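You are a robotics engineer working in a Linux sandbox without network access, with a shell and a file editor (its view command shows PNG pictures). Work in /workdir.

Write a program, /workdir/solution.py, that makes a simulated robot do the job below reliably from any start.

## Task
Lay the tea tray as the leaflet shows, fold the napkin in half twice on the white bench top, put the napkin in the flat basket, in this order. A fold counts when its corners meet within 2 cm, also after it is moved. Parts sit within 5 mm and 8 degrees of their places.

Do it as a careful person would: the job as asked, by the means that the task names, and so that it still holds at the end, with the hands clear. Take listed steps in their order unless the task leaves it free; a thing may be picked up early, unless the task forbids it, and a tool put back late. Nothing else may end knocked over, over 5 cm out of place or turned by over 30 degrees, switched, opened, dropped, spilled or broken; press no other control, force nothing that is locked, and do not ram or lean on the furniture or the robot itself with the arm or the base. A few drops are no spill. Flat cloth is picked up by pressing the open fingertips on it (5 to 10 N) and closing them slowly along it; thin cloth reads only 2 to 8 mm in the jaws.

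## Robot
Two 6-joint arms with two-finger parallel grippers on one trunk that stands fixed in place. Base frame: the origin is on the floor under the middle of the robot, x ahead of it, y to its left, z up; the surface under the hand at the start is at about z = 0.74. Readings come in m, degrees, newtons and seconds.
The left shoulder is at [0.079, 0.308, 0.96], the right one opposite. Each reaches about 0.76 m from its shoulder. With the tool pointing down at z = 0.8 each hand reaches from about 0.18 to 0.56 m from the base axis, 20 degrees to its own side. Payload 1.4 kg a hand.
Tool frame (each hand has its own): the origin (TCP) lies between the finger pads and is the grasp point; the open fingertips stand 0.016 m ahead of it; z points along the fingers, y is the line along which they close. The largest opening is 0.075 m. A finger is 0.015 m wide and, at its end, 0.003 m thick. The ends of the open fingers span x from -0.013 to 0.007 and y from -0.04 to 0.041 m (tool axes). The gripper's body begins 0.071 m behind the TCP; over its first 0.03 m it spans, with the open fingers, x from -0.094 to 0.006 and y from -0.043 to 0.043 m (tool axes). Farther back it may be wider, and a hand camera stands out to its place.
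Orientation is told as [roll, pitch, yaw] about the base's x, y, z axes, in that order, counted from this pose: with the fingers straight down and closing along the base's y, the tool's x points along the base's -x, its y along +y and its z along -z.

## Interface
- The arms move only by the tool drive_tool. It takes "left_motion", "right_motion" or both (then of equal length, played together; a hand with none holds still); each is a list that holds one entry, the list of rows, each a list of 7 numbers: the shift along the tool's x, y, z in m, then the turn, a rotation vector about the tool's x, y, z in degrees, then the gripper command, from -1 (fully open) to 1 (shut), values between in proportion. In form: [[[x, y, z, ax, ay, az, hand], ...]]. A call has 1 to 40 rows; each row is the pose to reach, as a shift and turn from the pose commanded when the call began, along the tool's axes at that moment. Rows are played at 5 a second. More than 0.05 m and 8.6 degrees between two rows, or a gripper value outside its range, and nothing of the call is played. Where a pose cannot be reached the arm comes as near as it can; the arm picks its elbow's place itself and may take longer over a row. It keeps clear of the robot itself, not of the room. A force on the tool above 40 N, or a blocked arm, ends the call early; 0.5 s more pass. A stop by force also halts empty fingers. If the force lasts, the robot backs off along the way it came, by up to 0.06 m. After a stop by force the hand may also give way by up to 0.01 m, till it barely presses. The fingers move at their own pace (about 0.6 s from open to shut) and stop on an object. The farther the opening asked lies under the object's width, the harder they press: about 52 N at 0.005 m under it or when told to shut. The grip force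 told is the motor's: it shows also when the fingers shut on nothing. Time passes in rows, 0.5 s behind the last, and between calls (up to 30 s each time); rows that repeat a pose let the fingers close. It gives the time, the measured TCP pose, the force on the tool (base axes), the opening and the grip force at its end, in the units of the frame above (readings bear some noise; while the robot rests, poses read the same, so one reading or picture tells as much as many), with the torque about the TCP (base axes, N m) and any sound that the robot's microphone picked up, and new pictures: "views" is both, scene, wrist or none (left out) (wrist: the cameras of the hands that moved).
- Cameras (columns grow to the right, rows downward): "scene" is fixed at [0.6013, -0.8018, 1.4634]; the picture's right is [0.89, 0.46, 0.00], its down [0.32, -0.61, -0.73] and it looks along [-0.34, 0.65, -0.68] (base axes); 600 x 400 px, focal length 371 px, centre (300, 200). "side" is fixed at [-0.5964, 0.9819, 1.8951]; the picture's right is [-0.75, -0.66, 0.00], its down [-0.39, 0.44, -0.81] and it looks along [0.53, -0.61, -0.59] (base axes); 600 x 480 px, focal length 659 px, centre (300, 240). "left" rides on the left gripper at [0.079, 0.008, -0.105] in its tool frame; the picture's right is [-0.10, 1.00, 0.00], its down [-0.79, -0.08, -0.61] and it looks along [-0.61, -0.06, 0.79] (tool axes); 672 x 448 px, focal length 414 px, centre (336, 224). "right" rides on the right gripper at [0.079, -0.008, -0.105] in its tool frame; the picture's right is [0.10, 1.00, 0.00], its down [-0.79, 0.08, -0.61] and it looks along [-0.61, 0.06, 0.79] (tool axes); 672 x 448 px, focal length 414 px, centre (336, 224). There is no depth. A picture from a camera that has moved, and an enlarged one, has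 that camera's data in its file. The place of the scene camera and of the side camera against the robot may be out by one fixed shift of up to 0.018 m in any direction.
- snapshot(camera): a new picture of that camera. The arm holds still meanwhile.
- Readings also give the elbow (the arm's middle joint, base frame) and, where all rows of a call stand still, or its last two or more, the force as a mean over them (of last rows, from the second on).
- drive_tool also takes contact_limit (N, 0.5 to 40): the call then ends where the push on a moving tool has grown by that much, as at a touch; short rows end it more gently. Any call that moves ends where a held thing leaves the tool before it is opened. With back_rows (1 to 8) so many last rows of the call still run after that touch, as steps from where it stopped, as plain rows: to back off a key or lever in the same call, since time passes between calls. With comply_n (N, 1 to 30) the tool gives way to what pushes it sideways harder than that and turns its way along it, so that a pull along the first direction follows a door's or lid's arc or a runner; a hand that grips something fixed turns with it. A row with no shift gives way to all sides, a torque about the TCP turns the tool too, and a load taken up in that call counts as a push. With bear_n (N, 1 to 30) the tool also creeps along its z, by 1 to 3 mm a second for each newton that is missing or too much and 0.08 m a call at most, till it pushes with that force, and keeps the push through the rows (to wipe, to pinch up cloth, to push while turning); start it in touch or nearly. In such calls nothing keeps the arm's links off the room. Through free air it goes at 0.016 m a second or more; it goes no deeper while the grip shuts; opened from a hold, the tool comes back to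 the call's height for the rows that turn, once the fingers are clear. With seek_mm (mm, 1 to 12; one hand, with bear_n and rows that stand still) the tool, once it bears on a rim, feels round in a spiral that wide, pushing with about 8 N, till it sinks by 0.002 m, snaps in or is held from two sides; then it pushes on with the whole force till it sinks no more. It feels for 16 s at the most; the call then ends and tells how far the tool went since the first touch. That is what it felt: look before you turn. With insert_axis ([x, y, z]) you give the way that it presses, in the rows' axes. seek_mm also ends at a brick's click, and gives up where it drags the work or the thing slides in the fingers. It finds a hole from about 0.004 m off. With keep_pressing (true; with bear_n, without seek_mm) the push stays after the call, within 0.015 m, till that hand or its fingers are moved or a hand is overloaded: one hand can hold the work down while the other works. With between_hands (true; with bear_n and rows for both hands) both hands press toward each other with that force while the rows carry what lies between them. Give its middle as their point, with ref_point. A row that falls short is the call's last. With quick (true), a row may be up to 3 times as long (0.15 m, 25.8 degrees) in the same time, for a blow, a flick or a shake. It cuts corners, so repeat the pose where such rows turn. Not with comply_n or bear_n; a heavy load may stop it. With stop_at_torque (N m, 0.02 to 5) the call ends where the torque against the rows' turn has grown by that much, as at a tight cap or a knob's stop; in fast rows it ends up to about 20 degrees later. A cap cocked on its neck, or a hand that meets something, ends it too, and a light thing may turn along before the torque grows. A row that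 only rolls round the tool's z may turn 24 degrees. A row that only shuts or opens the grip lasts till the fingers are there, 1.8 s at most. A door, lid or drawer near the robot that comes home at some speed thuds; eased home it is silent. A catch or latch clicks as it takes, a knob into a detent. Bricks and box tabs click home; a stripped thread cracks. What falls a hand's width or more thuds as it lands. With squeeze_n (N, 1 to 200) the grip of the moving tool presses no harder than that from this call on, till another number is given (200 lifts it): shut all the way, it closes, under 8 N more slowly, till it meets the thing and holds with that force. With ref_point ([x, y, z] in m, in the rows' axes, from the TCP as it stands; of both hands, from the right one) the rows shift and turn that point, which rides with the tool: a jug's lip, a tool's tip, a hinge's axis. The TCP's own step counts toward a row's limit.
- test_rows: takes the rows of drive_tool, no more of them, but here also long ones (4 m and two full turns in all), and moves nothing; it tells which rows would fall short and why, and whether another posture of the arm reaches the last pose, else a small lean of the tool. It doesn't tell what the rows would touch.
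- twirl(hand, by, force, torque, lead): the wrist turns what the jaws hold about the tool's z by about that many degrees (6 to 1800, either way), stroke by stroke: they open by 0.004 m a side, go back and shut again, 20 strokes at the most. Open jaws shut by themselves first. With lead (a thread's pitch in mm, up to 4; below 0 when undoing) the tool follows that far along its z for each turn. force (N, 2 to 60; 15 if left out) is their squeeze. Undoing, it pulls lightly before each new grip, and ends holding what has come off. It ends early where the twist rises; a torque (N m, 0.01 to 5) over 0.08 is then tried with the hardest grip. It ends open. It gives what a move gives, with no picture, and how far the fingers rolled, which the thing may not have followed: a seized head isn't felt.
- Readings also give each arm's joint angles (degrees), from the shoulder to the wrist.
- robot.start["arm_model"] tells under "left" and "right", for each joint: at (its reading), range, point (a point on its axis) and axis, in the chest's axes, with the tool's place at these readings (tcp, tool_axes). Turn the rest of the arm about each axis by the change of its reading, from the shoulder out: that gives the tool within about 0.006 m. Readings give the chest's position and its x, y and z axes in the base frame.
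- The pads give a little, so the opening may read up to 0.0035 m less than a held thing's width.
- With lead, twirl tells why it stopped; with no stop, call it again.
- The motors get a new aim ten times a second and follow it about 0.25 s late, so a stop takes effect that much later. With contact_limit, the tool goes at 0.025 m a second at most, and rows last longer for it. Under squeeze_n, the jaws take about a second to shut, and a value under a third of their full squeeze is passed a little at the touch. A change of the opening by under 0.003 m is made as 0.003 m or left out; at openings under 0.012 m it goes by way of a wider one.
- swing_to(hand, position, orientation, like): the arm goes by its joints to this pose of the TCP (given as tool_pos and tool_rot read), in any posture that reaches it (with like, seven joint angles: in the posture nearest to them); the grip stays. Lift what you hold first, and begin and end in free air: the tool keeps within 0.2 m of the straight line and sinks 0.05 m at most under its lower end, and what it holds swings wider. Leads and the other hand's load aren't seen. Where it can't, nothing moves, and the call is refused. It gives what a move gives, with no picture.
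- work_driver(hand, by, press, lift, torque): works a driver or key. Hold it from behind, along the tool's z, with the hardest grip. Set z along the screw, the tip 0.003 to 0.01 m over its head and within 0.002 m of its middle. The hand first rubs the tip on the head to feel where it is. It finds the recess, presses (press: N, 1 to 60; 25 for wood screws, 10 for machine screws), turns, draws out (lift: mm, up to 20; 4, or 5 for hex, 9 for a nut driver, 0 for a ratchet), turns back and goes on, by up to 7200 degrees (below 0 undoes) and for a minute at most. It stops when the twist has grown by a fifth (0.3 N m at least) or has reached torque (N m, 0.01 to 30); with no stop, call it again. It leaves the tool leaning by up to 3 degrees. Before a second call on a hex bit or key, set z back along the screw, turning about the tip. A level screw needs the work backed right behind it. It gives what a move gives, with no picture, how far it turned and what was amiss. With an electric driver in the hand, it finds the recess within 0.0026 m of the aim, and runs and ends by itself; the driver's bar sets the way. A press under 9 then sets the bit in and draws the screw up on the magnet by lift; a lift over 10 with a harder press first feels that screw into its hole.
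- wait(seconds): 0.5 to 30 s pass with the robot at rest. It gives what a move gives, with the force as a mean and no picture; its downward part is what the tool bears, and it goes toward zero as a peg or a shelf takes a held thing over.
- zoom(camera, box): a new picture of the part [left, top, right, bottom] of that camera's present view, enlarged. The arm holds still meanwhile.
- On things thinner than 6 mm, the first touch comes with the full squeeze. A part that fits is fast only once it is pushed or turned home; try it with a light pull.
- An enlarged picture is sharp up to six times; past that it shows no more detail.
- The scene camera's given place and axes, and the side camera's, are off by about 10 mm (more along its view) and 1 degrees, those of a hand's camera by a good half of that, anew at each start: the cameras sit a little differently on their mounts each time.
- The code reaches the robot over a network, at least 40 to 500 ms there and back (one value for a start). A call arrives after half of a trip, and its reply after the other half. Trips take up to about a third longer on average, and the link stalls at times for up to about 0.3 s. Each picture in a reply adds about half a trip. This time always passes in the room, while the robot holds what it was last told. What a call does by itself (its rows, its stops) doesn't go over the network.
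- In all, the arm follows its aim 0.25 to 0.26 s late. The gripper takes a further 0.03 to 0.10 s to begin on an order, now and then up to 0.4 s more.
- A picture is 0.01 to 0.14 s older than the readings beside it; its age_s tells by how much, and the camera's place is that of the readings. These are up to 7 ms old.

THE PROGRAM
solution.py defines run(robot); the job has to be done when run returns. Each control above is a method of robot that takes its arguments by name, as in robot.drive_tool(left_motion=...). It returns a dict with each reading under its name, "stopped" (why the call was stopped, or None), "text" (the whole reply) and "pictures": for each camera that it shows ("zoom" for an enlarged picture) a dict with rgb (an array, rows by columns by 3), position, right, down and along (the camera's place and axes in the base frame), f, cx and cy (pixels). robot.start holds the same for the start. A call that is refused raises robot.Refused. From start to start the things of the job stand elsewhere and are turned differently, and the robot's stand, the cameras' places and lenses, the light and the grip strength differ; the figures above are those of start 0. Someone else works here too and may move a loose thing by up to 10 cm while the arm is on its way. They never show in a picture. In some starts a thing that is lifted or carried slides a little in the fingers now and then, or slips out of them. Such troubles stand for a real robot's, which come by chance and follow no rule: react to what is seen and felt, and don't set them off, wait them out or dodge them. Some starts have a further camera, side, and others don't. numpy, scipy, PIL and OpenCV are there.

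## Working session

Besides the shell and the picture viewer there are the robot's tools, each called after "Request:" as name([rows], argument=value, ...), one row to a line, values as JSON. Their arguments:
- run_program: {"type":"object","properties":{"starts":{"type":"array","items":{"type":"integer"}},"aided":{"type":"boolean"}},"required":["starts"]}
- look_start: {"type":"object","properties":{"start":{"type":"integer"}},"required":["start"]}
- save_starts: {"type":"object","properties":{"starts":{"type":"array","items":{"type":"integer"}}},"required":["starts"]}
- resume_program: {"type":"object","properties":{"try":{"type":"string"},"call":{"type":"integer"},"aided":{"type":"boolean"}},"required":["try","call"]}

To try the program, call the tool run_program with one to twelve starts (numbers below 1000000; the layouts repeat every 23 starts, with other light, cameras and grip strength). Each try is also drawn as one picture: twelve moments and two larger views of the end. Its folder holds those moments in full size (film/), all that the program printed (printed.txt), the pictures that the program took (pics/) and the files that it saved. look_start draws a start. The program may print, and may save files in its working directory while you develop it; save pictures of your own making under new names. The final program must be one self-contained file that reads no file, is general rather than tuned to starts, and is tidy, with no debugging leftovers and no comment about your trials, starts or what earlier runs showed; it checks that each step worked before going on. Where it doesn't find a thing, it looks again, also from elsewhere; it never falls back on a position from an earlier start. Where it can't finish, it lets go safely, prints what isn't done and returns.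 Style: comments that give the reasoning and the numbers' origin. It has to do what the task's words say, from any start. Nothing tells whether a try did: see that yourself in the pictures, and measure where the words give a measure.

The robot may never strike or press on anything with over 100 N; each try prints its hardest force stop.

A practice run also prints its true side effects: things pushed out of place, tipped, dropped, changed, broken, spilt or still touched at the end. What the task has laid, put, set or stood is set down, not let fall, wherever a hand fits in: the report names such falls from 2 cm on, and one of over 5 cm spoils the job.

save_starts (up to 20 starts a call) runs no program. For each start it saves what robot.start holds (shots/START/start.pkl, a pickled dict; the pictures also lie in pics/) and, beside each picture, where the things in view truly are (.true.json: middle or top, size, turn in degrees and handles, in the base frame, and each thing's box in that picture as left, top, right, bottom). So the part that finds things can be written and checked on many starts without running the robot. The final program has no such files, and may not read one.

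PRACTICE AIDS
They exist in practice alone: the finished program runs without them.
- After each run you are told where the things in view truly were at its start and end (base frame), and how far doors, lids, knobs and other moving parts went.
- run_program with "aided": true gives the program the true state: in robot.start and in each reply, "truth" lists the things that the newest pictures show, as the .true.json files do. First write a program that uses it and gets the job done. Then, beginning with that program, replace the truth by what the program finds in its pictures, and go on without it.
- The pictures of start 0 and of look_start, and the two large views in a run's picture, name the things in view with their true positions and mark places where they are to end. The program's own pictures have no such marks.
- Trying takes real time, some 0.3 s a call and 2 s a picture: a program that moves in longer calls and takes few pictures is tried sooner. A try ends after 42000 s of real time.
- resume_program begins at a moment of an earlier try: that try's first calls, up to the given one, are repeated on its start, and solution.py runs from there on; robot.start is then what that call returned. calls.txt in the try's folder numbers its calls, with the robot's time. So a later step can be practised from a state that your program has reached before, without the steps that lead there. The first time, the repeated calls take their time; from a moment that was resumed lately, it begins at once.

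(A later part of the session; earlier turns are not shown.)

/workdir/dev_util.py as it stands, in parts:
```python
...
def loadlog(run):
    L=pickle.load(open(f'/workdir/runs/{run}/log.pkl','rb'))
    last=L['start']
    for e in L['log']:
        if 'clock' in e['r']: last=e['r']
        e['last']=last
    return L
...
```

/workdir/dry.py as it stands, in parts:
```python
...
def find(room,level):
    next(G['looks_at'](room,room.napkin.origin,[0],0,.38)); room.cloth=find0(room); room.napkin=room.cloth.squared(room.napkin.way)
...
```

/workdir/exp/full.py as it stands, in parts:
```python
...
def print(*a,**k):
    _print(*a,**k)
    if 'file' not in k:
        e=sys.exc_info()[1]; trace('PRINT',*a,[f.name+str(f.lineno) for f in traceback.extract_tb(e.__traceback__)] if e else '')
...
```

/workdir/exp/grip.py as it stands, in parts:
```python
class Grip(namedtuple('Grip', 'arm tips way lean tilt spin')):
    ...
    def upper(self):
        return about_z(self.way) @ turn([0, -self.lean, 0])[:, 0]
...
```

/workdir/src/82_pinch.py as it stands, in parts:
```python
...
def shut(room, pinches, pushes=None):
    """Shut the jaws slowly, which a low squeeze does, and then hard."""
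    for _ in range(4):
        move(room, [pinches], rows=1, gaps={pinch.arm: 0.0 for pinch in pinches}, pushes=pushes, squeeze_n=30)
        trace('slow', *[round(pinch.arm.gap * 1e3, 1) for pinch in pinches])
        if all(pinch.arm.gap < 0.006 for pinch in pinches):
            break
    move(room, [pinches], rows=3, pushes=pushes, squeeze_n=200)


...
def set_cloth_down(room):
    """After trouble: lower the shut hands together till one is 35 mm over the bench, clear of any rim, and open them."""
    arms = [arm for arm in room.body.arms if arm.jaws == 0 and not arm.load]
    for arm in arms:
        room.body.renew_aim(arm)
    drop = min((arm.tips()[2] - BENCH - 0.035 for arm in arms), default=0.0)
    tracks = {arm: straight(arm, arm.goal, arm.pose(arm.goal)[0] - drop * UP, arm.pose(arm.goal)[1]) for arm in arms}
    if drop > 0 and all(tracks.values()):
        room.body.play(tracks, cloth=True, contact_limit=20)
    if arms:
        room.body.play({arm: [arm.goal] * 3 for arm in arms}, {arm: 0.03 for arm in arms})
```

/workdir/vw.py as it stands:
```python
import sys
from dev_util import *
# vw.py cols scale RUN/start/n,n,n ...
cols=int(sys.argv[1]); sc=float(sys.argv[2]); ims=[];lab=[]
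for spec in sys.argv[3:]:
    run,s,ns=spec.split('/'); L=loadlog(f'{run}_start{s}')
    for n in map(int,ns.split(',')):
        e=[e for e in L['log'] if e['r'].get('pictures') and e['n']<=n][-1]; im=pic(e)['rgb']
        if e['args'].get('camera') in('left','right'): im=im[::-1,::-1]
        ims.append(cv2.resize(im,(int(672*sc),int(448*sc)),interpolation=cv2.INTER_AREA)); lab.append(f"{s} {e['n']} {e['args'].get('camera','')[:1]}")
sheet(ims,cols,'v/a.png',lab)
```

```bash
cd /workdir; for s in 101 106 111 104 109 108; do echo "== $s $(grep VARIANT runs/043_start$s/trace.txt | head -1)"; sed -n '/ low /,$p' runs/043_start$s/trace.txt | grep -E "^\S+ (packet|gripped|in|done|entry|basket|cost|STOP) " | grep -v "entry.* 75.0 7[0-9]" | cut -d' ' -f2- | cut -c1-110; done; cat src/25_body.py
```

```text
== 101 2 VARIANT 1 1 35 0.075 6 16 40
packet [0,-3,-1] [-4,-4,-1] [0,7,-1] [3,0,2] at [15,157,2] MAX 11 75.0 74.7 152
cost 0.2 pin [-90.,30.] tilt 0
entry [0,-3,-1] [-3,-3,-1] [0,7,-1] [3,-1,2] at [14,158,2] MAX 11 69.9 74.7 
gripped [0,-3,-1] [-4,-4,-1] [0,8,-1] [4,-1,2] at [16,159,2] MAX 12 69.9 2.5 
in [-1,-1,-1] [-5,-3,-1] [-2,6,-1] [9,-1,2] at [47,147,2] MAX 14 75.0 2.3 
done [-1,-2,-1] [-5,-3,-1] [-3,6,-1] [8,-1,2] at [31,145,2] MAX 13 75.0 40.0 
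packet [-1,-2,-1] [-5,-3,-1] [-3,6,-1] [8,-2,2] at [21,156,2] MAX 13 75.0 75.0 152
cost 0.2 pin [-90.,30.] tilt 0
entry [-1,-2,-1] [-5,-3,-1] [-3,6,-1] [8,-2,2] at [21,156,2] MAX 13 69.9 75.0 
gripped [-1,-2,-1] [-5,-3,-1] [-2,7,-1] [8,-2,2] at [23,156,2] MAX 13 69.9 2.8 
in [-2,-1,-1] [-5,-3,-1] [-1,5,-1] [9,-2,2] at [59,147,2] MAX 14 75.0 2.8 
done [-2,-1,-1] [-6,-2,-1] [-1,5,-1] [10,-3,2] at [52,153,2] MAX 16 75.0 39.8 
packet [-2,-1,-1] [-6,-2,-1] [-2,5,-1] [10,-2,2] at [22,156,2] MAX 16 75.0 75.0 160
cost 0.3 pin [-90.,30.] tilt 0
entry [-2,-1,-1] [-6,-2,-1] [-2,5,-1] [10,-2,2] at [22,156,2] MAX 16 69.9 75.0 
gripped [-3,-1,-1] [-6,-3,-1] [-1,6,-1] [10,-2,2] at [24,155,2] MAX 17 69.9 3.2 
STOP refused: row 1 steps farther than a row can; nothing moved
== 106 2 VARIANT 1 1 35 0.075 6 16 40
packet [1,0,-2] [-1,1,-1] [-4,4,1] [4,-5,2] at [10,155,3] MAX 11 74.9 74.9 151
cost 0.2 pin [-90.,30.] tilt 0
entry [1,0,-2] [-1,2,-1] [-4,3,1] [3,-5,2] at [10,156,3] MAX 10 70.0 74.9 
gripped [0,0,-2] [-1,1,-1] [-4,3,1] [5,-5,2] at [11,156,3] MAX 11 70.0 2.6 
STOP refused: row 1 steps farther than a row can; nothing moved
== 111 2 VARIANT 1 1 35 0.075 6 16 40
packet [9,3,-1] [-1,2,-1] [-7,2,-1] [0,-6,2] at [8,154,2] MAX 15 74.9 74.4 150
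cost 0.2 pin [-90.,30.] tilt 0
entry [9,2,-1] [-1,1,-1] [-8,2,-1] [0,-5,2] at [7,156,2] MAX 16 70.1 74.4 
gripped [7,4,-1] [-2,2,-1] [-7,0,0] [2,-6,1] at [9,155,2] MAX 14 70.1 2.4 
in [2,4,-1] [-8,4,-1] [-1,-1,0] [7,-8,2] at [52,157,2] MAX 19 74.9 2.2 
done [2,4,-1] [-7,4,-1] [-2,0,0] [6,-8,2] at [49,162,2] MAX 18 74.9 40.1 
packet [2,5,-1] [-8,3,-1] [-2,0,0] [7,-7,2] at [18,152,2] MAX 18 74.9 74.9 156
cost 0.2 pin [-90.,30.] tilt 0
entry [2,5,-1] [-7,3,-1] [-2,0,0] [7,-7,2] at [18,152,2] MAX 17 70.1 74.9 
gripped [2,4,-2] [-7,3,-1] [-2,0,1] [7,-7,1] at [19,152,3] MAX 17 70.1 2.9 
in [2,6,-1] [-8,6,-1] [-1,-3,1] [8,-10,2] at [58,146,2] MAX 22 74.9 2.9 
done [-1,6,-2] [-10,5,-1] [1,-1,1] [10,-9,2] at [53,153,3] MAX 24 74.9 39.8 
packet [-2,6,-2] [-11,4,-1] [1,-1,1] [11,-8,2] at [20,152,3] MAX 24 74.9 74.9 164
cost 1.4 pin [-90.,30.] tilt 0
entry [-2,6,-2] [-11,4,-1] [1,-1,1] [11,-8,2] at [20,152,3] MAX 24 70.1 74.9 
gripped [-2,6,-2] [-10,4,-1] [1,-1,1] [11,-9,2] at [21,152,3] MAX 24 69.8 2.9 
entry [6,2,-2] [5,11,-1] [-2,-2,1] [-10,-11,2] at [154,219,3] MAX 26 74.9 2.9 
in [5,5,-2] [5,12,-1] [0,-4,0] [-10,-13,2] at [73,61,7] MAX 29 74.9 2.9 
basket [5,6,-2] [5,13,-1] [0,-5,0] [-9,-14,2] at [73,61,7] MAX 30 74.9 74.9 
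== 104 2 VARIANT 0 1 35 0.075 10 10 40
packet [4,0,-1] [0,0,0] [-5,4,0] [2,-4,1] at [11,156,2] MAX 10 75.1 75.1 149
cost 2.6 pin [-90.,30.] tilt 0
entry [4,-1,-1] [0,1,0] [-5,4,0] [1,-4,1] at [10,159,2] MAX 10 70.0 75.1 
gripped [3,0,-1] [-1,0,0] [-6,4,0] [4,-3,2] at [11,159,2] MAX 12 70.0 1.8 
in [-2,0,-1] [-5,1,0] [-1,3,0] [8,-4,1] at [46,155,2] MAX 13 75.1 1.6 
done [-1,1,-1] [-5,0,0] [-2,3,0] [7,-4,1] at [44,160,2] MAX 13 75.1 39.4 
packet [-1,1,-1] [-5,0,0] [-2,3,0] [7,-4,1] at [23,156,2] MAX 13 75.1 74.5 150
cost 2.6 pin [-90.,30.] tilt 0
entry [-1,1,-1] [-5,0,0] [-2,3,0] [7,-4,2] at [23,156,2] MAX 13 70.0 74.5 
gripped [-1,0,-1] [-5,1,0] [-2,2,0] [8,-4,2] at [25,155,2] MAX 14 70.0 2.5 
in [-1,1,-1] [-6,2,0] [-1,2,0] [8,-5,1] at [71,157,2] MAX 15 75.1 2.5 
done [-2,1,-1] [-7,2,0] [0,2,0] [9,-6,2] at [70,163,2] MAX 17 75.1 40.1 
packet [-2,1,-1] [-7,1,0] [-1,2,0] [10,-4,2] at [23,154,2] MAX 17 75.1 75.1 159
cost 2.8 pin [-90.,30.] tilt 0
entry [-2,1,-1] [-7,1,0] [-1,2,0] [10,-4,2] at [23,154,2] MAX 17 70.0 75.1 
gripped [-3,3,-1] [-8,3,-1] [1,3,0] [10,-9,2] at [22,152,2] MAX 21 69.8 3.1 
STOP refused: row 1 steps farther than a row can; nothing moved
== 109 2 VARIANT 0 1 35 0.075 10 10 40
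packet [2,-3,-1] [-4,-1,0] [-4,6,0] [5,-2,1] at [8,156,2] MAX 11 74.9 74.6 151
cost 1.0 pin [-90.,30.] tilt 0
entry [2,-3,-1] [-4,-1,0] [-3,6,0] [5,-2,1] at [7,160,2] MAX 11 70.1 74.6 
gripped [1,-4,-1] [-5,-1,-1] [-4,6,0] [7,-1,2] at [11,161,2] MAX 13 70.1 2.2 
in [-3,-1,-1] [-9,1,0] [0,3,0] [11,-3,2] at [53,160,2] MAX 20 74.9 2.2 
done [-3,-1,-1] [-8,1,0] [0,4,0] [11,-4,2] at [50,166,2] MAX 20 74.9 40.3 
packet [-3,-2,-1] [-9,0,0] [0,4,0] [12,-2,2] at [18,155,2] MAX 20 74.9 74.9 157
cost 1.0 pin [-90.,30.] tilt 0
entry [-2,-2,-1] [-9,0,0] [0,4,0] [11,-3,2] at [18,156,2] MAX 20 70.1 74.9 
gripped [-3,-2,-1] [-9,0,0] [0,4,0] [12,-2,2] at [19,156,2] MAX 20 70.1 2.6 
in [-3,1,-1] [-10,2,0] [1,3,0] [13,-5,2] at [61,152,2] MAX 24 74.9 2.6 
done [-5,0,-1] [-12,2,0] [2,2,0] [15,-5,2] at [59,160,2] MAX 28 74.9 39.6 
packet [-5,0,-1] [-12,1,0] [2,3,0] [15,-4,2] at [20,155,2] MAX 28 74.9 74.4 165
cost 1.0 pin [-90.,30.] tilt 0
entry [-5,0,-1] [-12,1,0] [1,3,0] [16,-4,2] at [19,155,2] MAX 28 70.1 74.4 
gripped [-5,2,-1] [-12,3,0] [3,4,0] [14,-9,2] at [21,153,2] MAX 29 69.8 2.6 
entry [2,5,-2] [4,12,-1] [3,-2,1] [-9,-14,2] at [155,224,3] MAX 28 74.9 2.6 
in [3,6,-2] [3,13,-1] [3,-5,0] [-9,-14,2] at [74,64,7] MAX 29 74.9 2.6 
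basket [3,7,-1] [3,14,0] [3,-5,0] [-9,-15,2] at [75,62,6] MAX 31 74.9 74.9 
== 108 2 VARIANT 3 1 48 0.064 13 14 40
packet [2,-3,-1] [-1,-1,0] [-4,6,0] [4,-2,2] at [8,156,2] MAX 11 74.8 74.7 149
cost 6.3 pin [-90.,30.] tilt -10
entry [2,-3,-1] [-1,-1,0] [-4,6,0] [4,-2,2] at [7,160,2] MAX 11 69.8 63.7 
gripped [2,-3,-1] [-2,-2,0] [-5,7,0] [5,-2,2] at [8,159,2] MAX 12 69.7 2.1 
in [1,-1,-1] [-2,1,0] [-6,2,0] [8,-3,2] at [26,128,2] MAX 15 74.8 1.9 
done [1,-2,-2] [-2,0,-1] [-6,4,1] [7,-2,2] at [23,135,3] MAX 14 74.8 40.1 
packet [1,-3,-2] [-2,1,-1] [-5,5,1] [6,-3,2] at [21,156,3] MAX 14 74.8 75.0 148
cost 7.4 pin [-90.,30.] tilt -10
entry [1,-3,-2] [-2,0,-1] [-5,6,1] [7,-3,2] at [21,156,3] MAX 15 69.8 64.0 
gripped [1,-2,-2] [-2,0,-1] [-6,5,1] [7,-3,2] at [21,156,3] MAX 15 69.8 2.7 
STOP refused: row 1 steps farther than a row can; nothing moved
class Body:
    """Moves the arms and takes their pictures."""

    def __init__(self, robot):
        self.robot = robot
        self.left, self.right = self.arms = Arm(robot.start, 'left'), Arm(robot.start, 'right')

    def other(self, arm):
        return self.right if arm is self.left else self.left

    def take(self, reply):
        for arm in self.arms:
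            arm.read(reply)
        return reply

    def play(self, tracks, gaps=None, pushes=None, cloth=False, **options):
        """Play joint tracks ({arm: rows}) of equal length; gaps and pushes give each arm's opening and downward push.

        Limp cloth can set off the robot's slip stop while it is still held, so with `cloth` the move goes on after that.
        """
        count, first = len(next(iter(tracks.values()))), 0
        plans = {arm: (track, np.broadcast_to((gaps or {}).get(arm, arm.jaws), count),
                       np.broadcast_to((pushes or {}).get(arm, 0.0), count)) for arm, track in tracks.items()}
        while first < count:
            motions = {arm.side + '_motion': arm.rows(*(column[first:first + 40] for column in plan))
                       for arm, plan in plans.items()}
            try:
                reply = self.take(self.robot.drive_tool(**motions, **options))
            except self.robot.Refused as refusal:
                reply = {'stopped': f'refused: {refusal}'}
            slip = cloth and re.search(r'row (\d+).*left the tool', reply['stopped'] or '')
            first += int(slip[1]) if slip else 40
            if slip:
                for arm in tracks:
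                    arm.goal, arm.aim = arm.q.copy(), arm.chain(arm.q)[:2]
                first = min(first, count - 1)
            elif reply['stopped'] or 'out of reach' in reply['text']:
                trace('STOP', reply['stopped'])
                for arm in tracks:
                    self.lose_aim(arm)
                return False
        return True

    @staticmethod
    def lose_aim(arm):
        """After a stop the robot's command lies about where the arm is."""
        arm.goal, arm.drag, arm.sag = arm.q.copy(), np.zeros(6), np.zeros(6)
        arm.aim = arm.chain(arm.q)[:2]

    def renew_aim(self, arm):
        """In free air, command the present pose outright, so that the command is known again."""
        place, axes = arm.chain(arm.q)[:2]
        angles = Rotation.from_matrix(axes @ FINGERS_DOWN).as_euler('xyz', degrees=True)
        self.lose_aim(arm)
        try:
            self.take(self.robot.swing_to(hand=arm.side, position=place.tolist(), orientation=angles.tolist(),
                                          like=np.insert(np.degrees(arm.q), 2, 0.0).tolist()))
        except self.robot.Refused:
            pass

    def settle(self, arms, within=0.001, tries=4):
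        """Nudge the command till the readings are at the goal."""
        for _ in range(tries):
            off = [arm for arm in arms if np.linalg.norm(arm.pose()[0] - arm.pose(arm.goal)[0]) > within]
            if not off:
                break
            for arm in off:
                arm.learn_miss()
            self.play({arm: [arm.goal] for arm in off})

    def look(self, arm):
        picture = self.robot.snapshot(camera=arm.side)['pictures'][arm.side]
        return View(picture, arm)


def filled(corners, step):
    """Joint postures with more put between them, so that no joint turns by over `step` at once."""
    return [corners[0]] + [q for a, b in zip(corners, corners[1:])
                           for q in np.linspace(a, b, 2 + int(abs(b - a).max() / step))[1:]]


def paced(arm, corners, step, sweep=rad(6.5)):
    """Rows through joint postures, at most `step` metres and `sweep` apart, easing in and out."""
    fine = np.array(filled(corners, 0.1))
    poses = [arm.pose(q) for q in fine]
    lengths = [max(np.linalg.norm(b[0] - a[0]) / step, np.linalg.norm(turn_of(b[1] @ a[1].T)) / sweep, 1e-6)
               for a, b in zip(poses, poses[1:])]
    along = np.r_[0, np.cumsum(lengths)]
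    count = int(np.ceil(along[-1] + 1))
    speeds = np.minimum(1, 0.5 * np.minimum(np.arange(1, count + 1), np.arange(count, 0, -1)))
    marks = np.cumsum(speeds) / speeds.sum() * along[-1]
    return np.array([np.interp(marks, along, column) for column in fine.T]).T


def straight(arm, start, place, axes, spacing=0.015):
    """Postures along a straight line from posture `start` to a pose, or None."""
    p, r = arm.pose(start)
    swing = turn_of(axes @ r.T)
    count = int(max(np.linalg.norm(place - p) / spacing, np.linalg.norm(swing) / 0.12)) + 1
    track = [start]
    for t in np.arange(1, count + 1) / count:
        track.append(arm.solve(p + t * (place - p), turn(t * swing) @ r, track[-1]))
        if track[-1] is None:
            return None
    return track
```

```bash
cd /workdir; python3 vw.py 3 0.8 043/101/93,97,100 043/111/97,101,104 043/103/94,99,102
```

```text
(no output)
```

View /workdir/v/a.png

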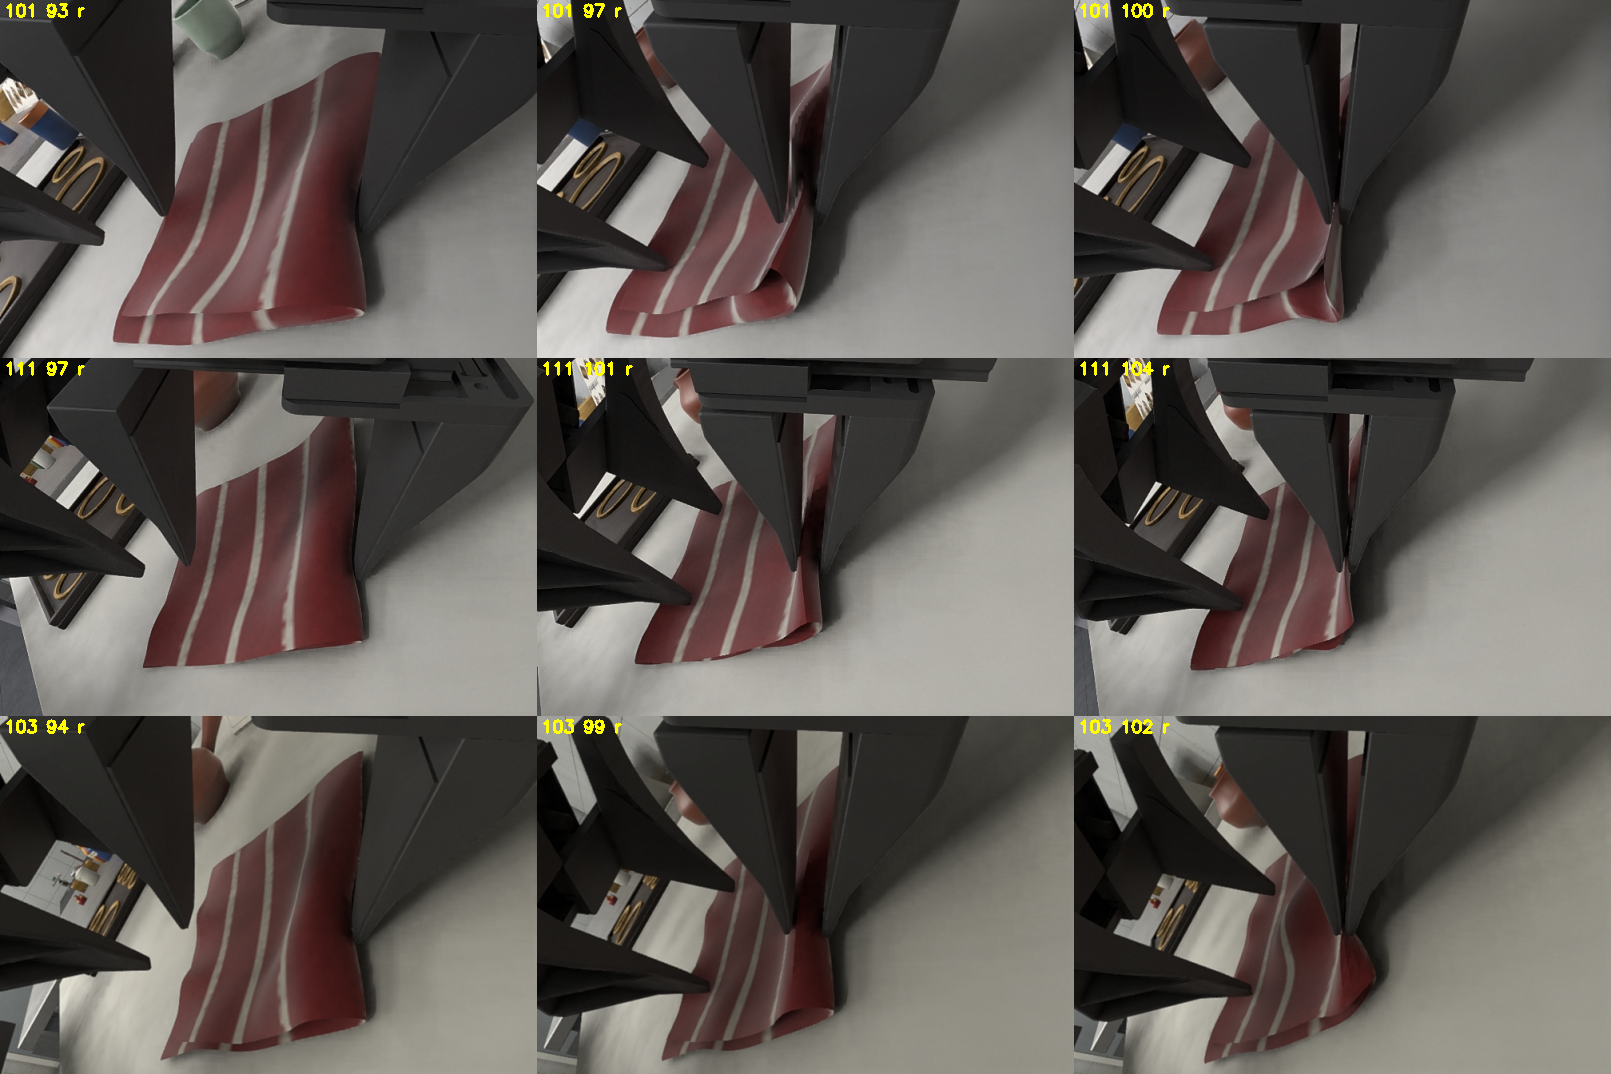

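```bash
cd /workdir; cat src/20_arm.py; cat > t110.py <<'E'
import sys
from dev_util import *
# t110.py RUN_start a b : compact list of calls
L=loadlog(sys.argv[1]); a,b=int(sys.argv[2]),int(sys.argv[3])
f=lambda v,k=1:str(np.round(np.array(v)*k).astype(int).tolist()).replace(' ','')
for e in L['log']:
    if not a<=e['n']<=b: continue
    r=e['last']; A=e['args']; s=f"{e['n']} {e.get('name',e.get('call',''))[:5]}"
    for side in('left','right'):
        m=A.get(side+'_motion')
        if m or A.get('hand')==side or A.get('camera')==side:
            s+=f" {side[0].upper()}"+(f" {len(m[0])}r first{f(m[0][0][:3],1e3)}{f(m[0][0][3:6])}" if m else '')+f" p{f(r[side+'_tool_pos'],1e3)} F{f(r[side+'_force'])} g{r[side+'_finger_gap']*1e3:.0f}"
    s+=' '+' '.join(f'{k}={v}' for k,v in A.items() if k in('contact_limit','squeeze_n'))
    if e['r'].get('stopped') or 'refused' in e['r'] : s+=' STOP '+str(e['r'].get('stopped') or e['r'])[:90]
    if 'out of reach' in e['r'].get('text',''): s+=' OOR'
    print(s)
E
python3 - <<'E'
from dev_util import *
L=loadlog('046_start212'); print(L['log'][-1].keys(), len(L['log']))
E
tail -12 runs/046_start212/trace.txt | cut -c1-200; for s in 210 245 250 211; do echo == $s; grep -B2 -A2 -E "STOP" runs/046_start$s/trace.txt | cut -c1-160; done
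```

```text
# ---------------------------------------------------------------- the arms

JOINTS = [0, 1, 3, 4, 5, 6]  # the third of the seven readings is not a joint
FULL_GAP = 0.075
FINGERTIP = 0.016  # ahead of the TCP
# Nominal place and rotation vector of each hand camera in its tool frame.
MOUNTS = {'left': ([0.0792, 0.0079, -0.1054], [-0.4969, -0.5473, 1.6017]),
          'right': ([0.0794, -0.0078, -0.1045], [-0.5336, -0.4839, 1.4153])}
# How far each joint trails its command when it slides (friction over stiffness).
FRICTION = rad([0.24, 0.65, 0.55, 0.42, 0.40, 0.40])
# The joints' stiffness in N m per radian, from how far the arm gives under a known push.
STIFFNESS = np.array([80.0, 80.0, 80.0, 10.0, 10.0, 10.0])
# How far each joint gives beyond its reading, per metre of lever to the hand's weight.
GIVE = np.array([0.0, 0.02, 0.0, 0.18, 0.2, 0.0])
# The elbow is straight at 14 degrees. Near that the arm can no longer correct its reach, and
# the joints' friction reads as a force large enough to stop it; so it stays well bent if it can.
LEAST_ELBOW, EASY_ELBOW = rad(22), rad(44)


class Arm:
    """Kinematics, calibration and state of one arm.

    Joint angles are always the motors' readings. Poses are true ones: the
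    wrist sits some degrees off its readings and the whole arm a few
    centimetres off its place, which `offset` and `shift` make good.
    """

    def __init__(self, start, side):
        model, chest = start['arm_model'][side], np.array(start['chest position'])
        self.side, self.sign = side, 1 if side == 'left' else -1
        self.model_at = rad(model['at'])[JOINTS]
        self.low, self.high = rad(model['range'])[JOINTS].T + rad([[2.5], [-2.5]])
        self.low[2] = LEAST_ELBOW
        self.points = np.array(model['point'])[JOINTS] + chest
        self.axes = unit(np.array(model['axis'])[JOINTS])
        self.twists = np.zeros((6, 4, 4))
        self.twists[:, :3] = np.dstack([cross(np.eye(3), self.axes[:, None]), cross(self.points, self.axes)])
        self.tcp = np.array(model['tcp']) + chest
        self.tool_axes = squared_up(np.array(model['tool_axes']).T)
        self.offset, self.shift = np.zeros(6), np.zeros(3)
        self.mount, self.mount_axes = np.array(MOUNTS[side][0]), turn(MOUNTS[side][1])
        self.q = self.model_at.copy()
        self.read(start)
        self.jaws = self.gap            # the opening last asked for
        self.goal = self.q.copy()       # where the joints were last meant to go
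        self.drag = np.zeros(6)         # the command's lead over that, against friction
        self.sag = np.zeros(6)          # and against load, learnt from the readings
        self.aim = self.chain(self.q)[:2]
        self.load = self.held = None    # the part in the fingers, and its pose in the tool frame
        self.way_back = None          # the move that would return it
        self.pinch = None               # where it was last sent while at the napkin
        self.white = np.full(3, 150, np.float32)  # the bench as this hand's camera last saw it

    def chain(self, q):
        """Tool place and axes, and each joint's point and axis, of the ideal arm."""
        angles = (q - self.model_at)[:, None, None]
        steps = np.eye(4) + np.sin(angles) * self.twists + (1 - np.cos(angles)) * (self.twists @ self.twists)
        frames = np.array(list(accumulate(steps, np.dot)))
        axes, places = frames[:, :3, :3], frames[:, :3, 3]
        return (axes[5] @ self.tcp + places[5], axes[5] @ self.tool_axes,
                (axes @ self.points[:, :, None])[:, :, 0] + places, (axes @ self.axes[:, :, None])[:, :, 0])

    def unchain(self, place, axes, seed, low, high):
        """Joint angles of the ideal arm for a pose, and how far they miss it."""
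        q, miss = np.clip(seed, low, high), np.inf
        for _ in range(40):
            p, r, points, directions = self.chain(q)
            error = np.concatenate([place - p, 0.2 * turn_of(axes @ r.T)])
            before, miss = miss, np.linalg.norm(error)
            if miss < 3e-5 or abs(before - miss) < 2e-3 * miss:
                break
            jacobian = np.concatenate([cross(directions, p - points).T, 0.2 * directions.T])
            step = np.linalg.solve(jacobian.T @ jacobian + 1e-5 * np.eye(6), jacobian.T @ error)
            q = np.clip(q + step * min(1.0, 0.5 / (abs(step).max() + 1e-9)), low, high)
        return q, miss

    def joints_read_at(self, place, axes):
        """Joint readings behind a pose reading, which is finer than they are."""
        return self.unchain(place, axes, self.q, self.low - 0.08, self.high + 0.08)[0]

    def read(self, reply):
        self.q = rad(reply[self.side + '_joint angles'])[JOINTS]
        axes = Rotation.from_euler('xyz', reply[self.side + '_tool_rot'], degrees=True).as_matrix()
        self.q = self.joints_read_at(np.array(reply[self.side + '_tool_pos']), axes @ FINGERS_DOWN)
        self.gap = reply[self.side + '_finger_gap']
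        self.force = np.array(reply[self.side + '_force'])

    def give(self, q):
        place, axes, points, directions = self.chain(q)
        lever = place - 0.1 * axes[:, 2] - points
        return GIVE * (directions[:, 1] * lever[:, 0] - directions[:, 0] * lever[:, 1])

    def true_chain(self, q):
        place, axes, points, _ = self.chain(q + self.offset + self.give(q + self.offset))
        return place + self.shift, axes, points + self.shift

    def pose(self, q=None):
        return self.true_chain(self.q if q is None else q)[:2]

    def bearing(self, place):
        """Compass direction and distance of a place from the shoulder's upright axis."""
        way = place - self.shift - self.points[0]
        return heading(way), np.hypot(way[0], way[1])

    def solve(self, place, axes, seed=None):
        """Joint readings that put the tool truly at this pose, or None."""
        if seed is None:
            azimuth = self.bearing(place)[0]
            twist = wrapped(heading(axes[:, 1]) - np.pi / 2 - azimuth)
            seed = np.array([-self.sign * azimuth, 0.6, 1.4, 0.9, np.pi / 2, self.sign * twist])
        q, miss = self.unchain(place - self.shift, axes, seed + self.offset,
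                               self.low + self.offset, self.high + self.offset)
        return q - self.offset - self.give(q - self.give(q)) if miss < 3e-4 else None

    def tips(self):
        place, axes = self.pose()
        return place + FINGERTIP * axes[:, 2]

    def lead_per_newton(self, q):
        """The command's lead that presses the fingertips straight down.

        A command that merely lies below the bench would also tip the hand, for the joints give unequally.
        """
        place, axes, points, directions = self.chain(q + self.offset)
        return -cross(directions, place + FINGERTIP * axes[:, 2] - points)[:, 2] / STIFFNESS

    def rows(self, track, gaps, pushes):
        """drive_tool rows for a track of joint angles, led ahead by friction, sag and the push."""
        place, axes = self.aim
        rows = []
        for q, gap, push in zip(track, gaps, pushes):
            self.drag = np.clip(self.drag + 6 * (q - self.goal), -FRICTION, FRICTION)
            self.goal = q
            lead = self.drag + self.sag + push * self.lead_per_newton(q)
            self.aim = self.chain(np.clip(q + lead, self.low - 0.035, self.high + 0.035))[:2]
            rows.append([*(axes.T @ (self.aim[0] - place)), *np.degrees(turn_of(axes.T @ self.aim[1])),
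                         np.clip(1 - 2 * gap / FULL_GAP, -1, 1)])
        self.jaws = gaps[-1]
        return [[[float(value) for value in row] for row in rows]]

    def learn_miss(self):
        """Lead the next command by what the last one missed; a joint that must turn back crosses its friction."""
        miss = self.goal - self.q
        back = (miss * self.drag < 0) & (abs(miss) > rad(0.12))
        self.drag[back] = 0.5 * FRICTION[back] * np.sign(miss[back])
        self.sag = np.clip(self.sag + 0.9 * miss, -rad(4), rad(4))


dict_keys(['n', 'call', 'args', 'tag', 'r', 'state', 'last']) 158
116 packet [7,2,-1] [-1,1,-1] [-8,3,-1] [1,-5,2] at [10,154,2] MAX 14 74.9 74.9 149
118 unmoved 350 0.005 [1.,-5.,0.] 0.0028
126 slow 0.0
127 EMPTY the right hand has not got hold of the napkin
137 CLOTH [0.161,0.161] [0.39,-0.022,0.74] 26 1.0
137 packet [7,1,-1] [-1,0,-1] [-8,3,-1] [2,-5,2] at [11,155,2] MAX 14 74.9 74.6 149
139 unmoved 426 0.005 [2.,-4.,0.] 0.0025
147 slow 0.0
148 EMPTY the right hand has not got hold of the napkin
158 CLOTH [0.157,0.16] [0.387,-0.014,0.74] 23 1.0
158 STOP refused: row 1 steps farther than a row can; nothing moved
158 GAVE UP a hand was stopped at the napkin ['run2842', 'run2898', 'move2189']
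== 210
20 slow 2.2 2.0
22 pinched [151,137,1] [150,-120,1] [-153,-124,2] [-151,128,1] 2.0 1.9 
27 STOP None
49 CLOTH [0.155,0.313] [0.426,-0.081,0.74] 39 0.97
49 SHEET [0.3,-0.008,0.74] 24 6.3
== 245
66 lower [-21,123,1] [-22,126,5] [41,146,89] [47,135,90] seen [-20,127,0] off 2
67 down [-2,-3,-9] [-3,0,-5] [-4,4,3] [9,-1,12] at [-19,125,10] MAX 23 2.0 1.7 
69 STOP None
80 CLOTH [0.159,0.154] [0.397,0.054,0.74] 31 1.0
80 VARIANT 0 corner 12 25
== 250
82 lower [-20,114,1] [-26,120,2] [37,139,88] [42,128,88] seen [-20,117,0] off 2
83 down [2,-2,-8] [-4,4,-7] [-6,0,2] [8,-1,12] at [-22,116,9] MAX 23 2.1 1.9 
85 STOP None
94 CLOTH [0.162,0.157] [0.391,-0.115,0.74] 28 1.0
94 VARIANT 0 corner 18 25
== 211
35 SHEET [0.32,-0.013,0.74] 32 15.3
35 strip [323,110,1] [299,157,1] [-4,153,1] [26,153,1] 75.0 74.6 
36 STOP None
47 CLOTH [0.155,0.328] [0.443,-0.094,0.74] 38 0.98
47 SHEET [0.32,-0.013,0.74] 32 15.3
```

```bash
cd /workdir; python3 - <<'E'
from dev_util import *
for s,n in((210,27),(245,69),(250,85),(211,36)):
    L=loadlog(f'046_start{s}'); e=[e for e in L['log'] if e['n']==n][0]; t=e['r']['text']; i=t.find('out of reach'); print(s,n,e['call'],t[max(0,i-260):i+200].replace('\n',' | ')); print()
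E
python3 t110.py 046_start245 66 71;python3 t110.py 046_start250 83 87; python3 t110.py 046_start210 24 29; python3 t110.py 046_start211 33 39; python3 t110.py 046_start212 150 158
```

```text
210 27 drive_tool eft_tool_rot: [38.9, -0.9, -50.0] | left_force: [-0.2, 4.6, 1.8] | left_wrist_torque: [-0.02, -0.03, -0.09] | left_finger_gap: 0.002 | left_gripper_force: 50.8 | left_joint angles: [67.5, 62.6, 0.0, 67.2, 63.0, 127.1, 22.1] | left_elbow: [0.1569, 0.065, 1.0811] | left hand out of reach, approached as far as the arm can: row 4 (row 4: the arm would meet the robot's body; short by 0.007 m and 0.0 degrees) | right_tool_pos: [0.459, -0.2192, 0.7572] | right_tool_rot: [24.5, 3.3

245 69 drive_tool rot: [-46.8, -5.8, 121.0] | right_force: [1.1, 3.2, -2.2] | right_wrist_torque: [-0.1, 0.01, 0.08] | right_finger_gap: 0.0197 | right_gripper_force: 0.1 | right_joint angles: [72.3, 31.2, 0.0, 130.6, -22.9, 115.4, -55.9] | right_elbow: [0.1081, -0.1509, 1.186] | right hand out of reach, approached as far as the arm can: row 4 (row 4: the arm would meet the robot's body; short by 0.003 m and 0.0 degrees) | right joints allow a turn about the tool's z of: [70.0, 0.0] | chest 

250 85 drive_tool t: [-45.5, -4.6, 110.7] | right_force: [2.9, 1.8, -3.2] | right_wrist_torque: [0.01, -0.01, 0.17] | right_finger_gap: 0.0197 | right_gripper_force: 0.1 | right_joint angles: [62.4, 15.6, 0.0, 162.8, -37.6, 115.6, -55.6] | right_elbow: [0.1019, -0.2192, 1.2141] | right hand out of reach, approached as far as the arm can: row 5 (row 5: the arm would meet the robot's body; short by 0.005 m and 0.0 degrees) | right joints allow a turn about the tool's z of: [40.0, 0.0] | chest 

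211 36 drive_tool ot: [-18.4, 7.5, 124.4] | right_force: [0.4, -1.4, 1.9] | right_wrist_torque: [-0.03, 0.09, -0.03] | right_finger_gap: 0.0395 | right_gripper_force: 0.1 | right_joint angles: [63.6, 24.5, 0.0, 121.1, 21.6, 105.2, -63.8] | right_elbow: [0.1179, -0.1839, 1.1999] | right hand out of reach, approached as far as the arm can: row 11 (row 11: the arm would meet the robot's body; short by 0.005 m and 1.0 degrees) | right joints allow a turn about the tool's z of: [190.0, -50.0] | c

66 snaps L p[437,92,835] F[4,-2,-1] g2 
67 drive L 14r first[7,1,1][0,0,0] p[398,133,760] F[0,-2,3] g2 R 14r first[0,3,-4][0,0,0] p[302,72,795] F[1,-2,2] g2 
68 drive R 4r first[0,-8,-1][0,-1,1] p[305,73,796] F[-1,0,-3] g20 
69 drive R 5r first[2,10,-8][0,1,0] p[284,58,798] F[1,3,-2] g20  OOR
70 swing L p[397,132,759] F[1,-1,-2] g2 
71 drive L 3r first[0,0,0][0,0,0] p[397,133,759] F[1,0,0] g30 
83 drive L 15r first[4,1,-1][0,0,0] p[398,-36,762] F[-3,-1,4] g2 R 15r first[2,2,-3][0,0,0] p[302,-96,786] F[1,-1,2] g2 
84 drive R 4r first[-1,-6,-1][0,-1,1] p[306,-94,791] F[0,2,-4] g20 
85 drive R 5r first[5,11,-9][-1,1,0] p[278,-109,794] F[3,2,-3] g20  OOR
86 swing L p[397,-36,762] F[-1,0,0] g2 
87 drive L 3r first[0,0,0][0,0,0] p[398,-36,762] F[0,0,-1] g30 
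24 drive L 34r first[0,0,-14][0,0,0] p[449,107,903] F[1,0,0] g2 R 34r first[0,-1,-14][0,0,0] p[615,-89,909] F[2,1,1] g2 
25 drive L 6r first[0,0,0][0,0,0] p[449,107,904] F[2,-2,1] g2 R 6r first[0,0,0][0,0,0] p[615,-89,908] F[0,1,1] g2 
26 drive L 21r first[-2,-10,5][0,0,0] p[303,-19,782] F[-1,6,1] g2 R 21r first[0,-9,5][0,0,0] p[473,-207,775] F[1,1,1] g2 
27 drive L 4r first[1,-10,0][1,0,0] p[291,-30,768] F[0,5,2] g2 R 4r first[-2,-2,2][3,-1,0] p[459,-219,757] F[-1,-1,1] g2  OOR
28 swing L p[292,-30,768] F[0,1,0] g2 
29 swing R p[459,-220,757] F[0,-1,0] g2 
33 snaps R p[412,-53,979] F[-4,-1,-3] g75 
34 drive R 14r first[1,-3,-4][0,-1,-4] p[420,-110,975] F[-5,-2,-4] g75 
35 snaps R p[420,-110,975] F[-5,-2,-4] g75 
36 drive R 11r first[3,8,9][1,0,-3] p[288,-24,809] F[0,-1,2] g40  OOR
37 swing R p[288,-25,810] F[0,-1,0] g40 
38 swing L p[213,551,1024] F[-1,0,0] g75 
39 drive L 1r first[0,0,0][0,0,0] p[213,551,1024] F[0,-1,0] g75 
150 drive R 3r first[0,0,0][0,0,0] p[376,-83,767] F[-1,0,1] g30 
151 swing L p[227,549,1017] F[0,0,0] g75 
152 drive L 1r first[0,0,0][0,0,0] p[227,549,1017] F[-1,1,0] g75 
153 swing R p[375,-82,768] F[0,-1,0] g30 
154 drive R 7r first[-4,9,-12][0,-1,0] p[376,-83,869] F[0,0,-2] g30 
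155 drive R 8r first[4,7,-1][3,1,0] p[316,-84,971] F[3,0,-2] g75 
156 snaps R p[316,-84,971] F[3,0,-2] g75 
157 drive R 8r first[-7,-3,9][0,1,4] p[407,-45,932] F[6,5,2] g75 
158 snaps R p[407,-45,932] F[6,5,2] g75 
```

```bash
cd /workdir; cat src/50_room.py
```

```text
# ---------------------------------------------------------------- keeping clear

def finger_balls():
    """Balls (x, y, z, radius) that fill one finger, in the tool frame with y from its inner face."""
    balls = []
    for z in (0.014, 0.008, 0.001, -0.008, -0.019, -0.032, -0.047, -0.062):
        radius = np.interp(z, [-0.07, -0.051, -0.013, 0.016], [0.026, 0.021, 0.007, 0.003]) / 2
        far = np.interp(z, [-0.065, -0.033, 0.001, 0.016], [-0.09, -0.048, -0.018, -0.0054])
        count = int((0.006 - far) / max(2.5 * radius, 0.008)) + 1
        balls += [(x, radius, z, radius) for x in np.linspace(far + radius, 0.006 - radius, count)]
    return np.array(balls)


FINGER_BALLS = finger_balls()
OPEN_FINGERS = np.vstack([(FINGER_BALLS + [0, FULL_GAP / 2, 0, 0]) * [1, side, 1, 1] for side in (1, -1)])
# The gripper's body, the wrist behind it (0.044 off the TCP) and the camera's rod, with some room to spare.
HAND_BALLS = np.array([(x, y, -0.09, 0.022) for x in (-0.076, -0.044, -0.012) for y in (-0.028, 0, 0.028)]
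                      + [(-0.044, 0, z, 0.04) for z in (-0.125, -0.16, -0.2)]
                      + [(x, 0, -0.116, 0.012) for x in (0.005, 0.025, 0.045, 0.065)])
# The slab that carries the shoulders, as the robot's own reach test bounds it.
SLAB_FRONT, SLAB_TOP, SLAB_HALF = 0.15, 0.85, 0.52
# From the camera toward the middle of what the fingers leave free of its picture (tool axes).
SIGHT_LINE = np.array([-0.454, 0.0, 0.891])
RISES = (0, 0.008, 0.016, 0.028, 0.042, 0.06, 0.085, 0.12, 0.16)


def arm_balls(arm, q, gap):
    """Balls that fill the arm from its elbow on: (centres, radii), the fingers' first."""
    place, axes, joints = arm.true_chain(q)
    finger = FINGER_BALLS + [0, gap / 2, 0, 0]
    camera = np.r_[arm.mount - 0.009 * arm.mount_axes[:, 2], 0.017]
    hand = np.vstack([finger, finger * [1, -1, 1, 1], HAND_BALLS, camera])
    motor = joints[5] + 0.065 * unit(cross(cross(axes[:, 2], joints[4] - joints[5]), axes[:, 2])) + 0.03 * -axes[:, 2]
    links = np.vstack([motor, np.linspace(joints[3], joints[2], 6), np.linspace(joints[2], joints[1], 6)[1:4]])
    return np.vstack([place + hand[:, :3] @ axes.T, links]), np.r_[hand[:, 3], np.full(len(links), 0.045)]


def rim_points(landmark, half, top):
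    """Points along the top of a landmark's rectangular rim."""
    t = np.linspace(-1, 1, 60)
    square = np.vstack([np.c_[t, 0 * t + side][:, ::way] for side in (-1, 1) for way in (-1, 1)])
    return np.c_[landmark.place[:2] + square * half @ landmark.axes[:2, :2].T, np.full(len(square), top)]


class Room:
    """What is known to stand on the bench, and the ways round it."""

    def __init__(self, body):
        self.body, self.parts = body, []
        self.tray = self.basket = None
        self.leaflet = Leaflet([0.63, 0.0, BENCH], 0.0, 1.0)
        self.unknown = 0.08        # up to this height anything may stand, till the parts are found
        self.label_known = False   # whether the tin's turn has been read off an edge of its label
        self.cloth = None          # the napkin's outline as it was last seen
        self.napkin = None         # a frame in the middle of where the napkin should be now

    def others(self, part):
        return [other for other in self.parts if other is not part]

    def note_label(self, tin, view, others=()):
        self.label_known |= read_label(tin, view, others, guess=not self.label_known)

    def gauge(self, arm, near=(), alone=False, touching=False):
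        """A function that tells the least distance of the arm (posture, opening) from everything.

        The parts in `near` are being worked on and may come 8 mm closer. `alone` leaves the other arm out,
        and `touching` lets the fingers come down on the bench.
        """
        things = [part.at(part.kind.shape.skin) for part in self.parts if part not in near and part is not arm.load]
        things += [rim_points(thing, half, top) for thing, half, top
                   in ((self.tray, TRAY_HALF, TRAY_RIM), (self.basket, BASKET_HALF, BASKET_RIM)) if thing]
        trees = [(cKDTree(np.vstack(points)), allowance) for points, allowance
                 in ((things, 0.0), ([part.at(part.kind.shape.skin) for part in near], 0.008)) if points]
        other = self.body.other(arm)
        other_centres, other_radii = arm_balls(other, other.goal, other.jaws)
        fingers, ground = 2 * len(FINGER_BALLS), BENCH + self.unknown
        load = arm.load and arm.held[0] + arm.load.kind.shape.skin[::3] @ arm.held[1].T

        def clearance(q, gap):
            centres, radii = arm_balls(arm, q, gap)
            distances = [] if alone else [(cdist(centres, other_centres) - radii[:, None] - other_radii).min() - 0.01]
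            centres, radii = centres[:-3], radii[:-3]
            distances.append((centres[fingers:, 2] - radii[fingers:]).min() - ground)
            distances += [] if touching else [centres[:, 2].min() - ground + 0.012]
            if load is not None:
                place, axes = arm.pose(q)
                centres, radii = np.vstack([centres, place + load @ axes.T]), np.r_[radii, np.zeros(len(load))]
            for gaps in (from_trunk(centres), self.leaflet.distance(centres),
                         *(tree.query(centres, distance_upper_bound=0.1)[0] + more for tree, more in trees)):
                distances.append((gaps - radii).min())
            # The robot refuses to bring the camera or the open fingers near its trunk, and goes by its readings in that.
            place, axes = arm.chain(q)[:2]
            guarded = np.vstack([OPEN_FINGERS, np.r_[MOUNTS[arm.side][0], 0.006]])
            return min(*distances, (from_trunk(place + guarded[:, :3] @ axes.T) - guarded[:, 3]).min() - 0.02)
        return clearance

    def route(self, arm, goal, gap, near=()):
        """Postures from where the arm is to `goal` that keep clear, or None.

        A part may slip from the fingers, so it stays upright and as low as it can: each 25 mm
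        above its lower end counts as much as going the way once more.
        """
        clearance = self.gauge(arm, near)
        ends = [(arm.pose(q)[0], clearance(q, gap) - 0.002) for q in (arm.goal, goal)]

        def clear(q):
            # 15 mm all round, or what the two ends leave while the hand is near them.
            return q is not None and clearance(q, gap) > min(
                0.015, *(space + 0.1 * apart(arm.pose(q)[0], end) for end, space in ends))
        best, least = None, np.inf
        for bow in (0, 0.04, -0.04, 0.08, -0.08, 0.13, -0.13, 0.2, -0.2):
            stations = sweep(arm, arm.goal, goal, bow)
            places = np.array([place for place, _, _ in stations])
            steps = np.linalg.norm(np.gradient(places, axis=0), axis=1) + 1e-3
            rises, cost = [], steps.sum()
            for step, (place, axes, seed) in zip(steps, stations):
                if cost < least:
                    rises.append(next((rise for rise in RISES if clear(drawn_in(arm, place + rise * UP, axes, seed))), np.inf))
                    cost += step * rises[-1] / (0.025 if arm.load else 0.2)
            if cost < least:
                track = over_rises(arm, stations, rises, goal)
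                if track and all(map(clear, track)):
                    best, least = track, cost
        return best

    def follow(self, arm, track, step=0.04, gap=None, **options):
        """Move through postures in free air."""
        if not self.body.play({arm: paced(arm, track, step)}, None if gap is None else {arm: gap}, **options):
            self.body.renew_aim(arm)
            raise Trouble(f'the {arm.side} arm was stopped on its way')

    def go(self, arm, goal, gap=FULL_GAP, near=()):
        """Take the empty hand to a posture; False if there is no clear way."""
        track = self.route(arm, goal, max(gap, arm.jaws), near)
        if track:
            self.follow(arm, track, gap=gap)
        return bool(track)

    def park(self, arm):
        """Take the hand up and out to its own side."""
        goal = arm.solve(np.array([0.22, 0.55 * arm.sign, 1.02]), hand_axes(0.9 * arm.sign, 0.3))
        if abs(goal - arm.goal).max() > 0.2 and not self.go(arm, goal):
            raise Trouble(f'no way to take the {arm.side} arm aside')

    def peer(self, arm, spot, yaw, tilt, distance):
        """A picture of a spot, from as near to this direction (degrees) and distance as can be, or None."""
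        clearance = self.gauge(arm)
        options = product((0, 15, -15, 35, -35), (0, 8, -8, 16, 26, 36), (1, 0.88, 1.12, 0.76, 1.3))
        for swing, lean, share in sorted(options, key=lambda o: abs(o[0]) / 2 + abs(o[1]) + 60 * abs(o[2] - 1)):
            axes = hand_axes(rad(yaw + swing), rad(tilt + lean))
            goal = arm.solve(spot - axes @ (share * distance * SIGHT_LINE + arm.mount), axes)
            try:
                if goal is not None and goal[2] > EASY_ELBOW and clearance(goal, FULL_GAP) > 0.02 and self.go(arm, goal):
                    return self.body.look(arm)
            except Trouble:
                break
        return None


def from_trunk(points):
    """Distance of points from the slab and the two shoulder posts on it."""
    x, y, z = points.T
    beyond = np.maximum(np.c_[x - SLAB_FRONT, abs(y) - SLAB_HALF, z - SLAB_TOP], 0)
    return np.minimum(np.linalg.norm(beyond, axis=1), np.maximum(np.hypot(x - 0.06, abs(y) - 0.3) - 0.06, z - 1.02))


def drawn_in(arm, place, axes, seed):
    """The posture for a pose; where reach runs out, the hand draws back toward the shoulder. None if that fails."""
    there = arm.pose(seed)
    if np.allclose(there[0], place, atol=1e-4) and np.allclose(there[1], axes, atol=1e-3):
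        return seed
    back = -flat(arm.bearing(place)[0])
    postures = (arm.solve(place + by * back, axes, seed) for by in (0, 0.008, 0.02, 0.04, 0.07, 0.11))
    return next((q for q in postures if q is not None and q[2] > min(seed[2], EASY_ELBOW) - 0.03), None)


def lifted(arm, q, z):
    """Postures that raise the TCP to a height, as far as it will go."""
    (place, axes), track = arm.pose(q), [q]
    for height in np.linspace(place[2], z, int((z - place[2]) / 0.015) + 2)[1:] if z > place[2] + 0.002 else ():
        higher = drawn_in(arm, at_height(place, height), axes, track[-1])
        track += [] if higher is None else [higher]
    return track


def sweep(arm, start, end, bow):
    """Stations (place, axes, posture near it) on the joints' way, bowed aside in a half ellipse that deep."""
    p, far = arm.pose(start)[0], arm.pose(end)[0]
    aside = flat(heading(far - p) + np.pi / 2)
    count = int(max((np.linalg.norm(far - p) + 2 * abs(bow)) / 0.02, abs(end - start).max() / 0.12)) + 3
    stations = []
    for angle in np.linspace(0, np.pi, count):
        q = start + (end - start) * (angle / np.pi + (1 - np.cos(angle)) / 2) / 2
        place, axes = arm.pose(q)
        if arm.load:
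            place, axes = at_height(place, min(p[2], far[2])), turn(cross(axes @ arm.held[1][:, 2], UP)) @ axes
        stations.append((place + bow * np.sin(angle) * aside, axes, q))
    return stations


def over_rises(arm, stations, rises, goal):
    """A track, in steps of 0.06 rad at most, that passes each station and its neighbours that high up, or None."""
    index = np.arange(len(rises))
    heights = np.array([place[2] for place, _, _ in stations]) + rises
    heights[[0, -1]] = np.maximum(heights[[0, -1]], [arm.pose(q)[0][2] for q in (arm.goal, goal)])
    if arm.load or max(rises) > 0:
        heights = (heights - 0.025 * np.maximum(abs(index - index[:, None]) - 1, 0)).max(axis=1)
    corners = [drawn_in(arm, at_height(place, z), axes, seed) for (place, axes, seed), z in zip(stations, heights)]
    if any(q is None for q in corners):
        return None
    return filled(lifted(arm, arm.goal, heights[0]) + corners[1:-1] + lifted(arm, goal, heights[-1])[::-1], 0.06)
```

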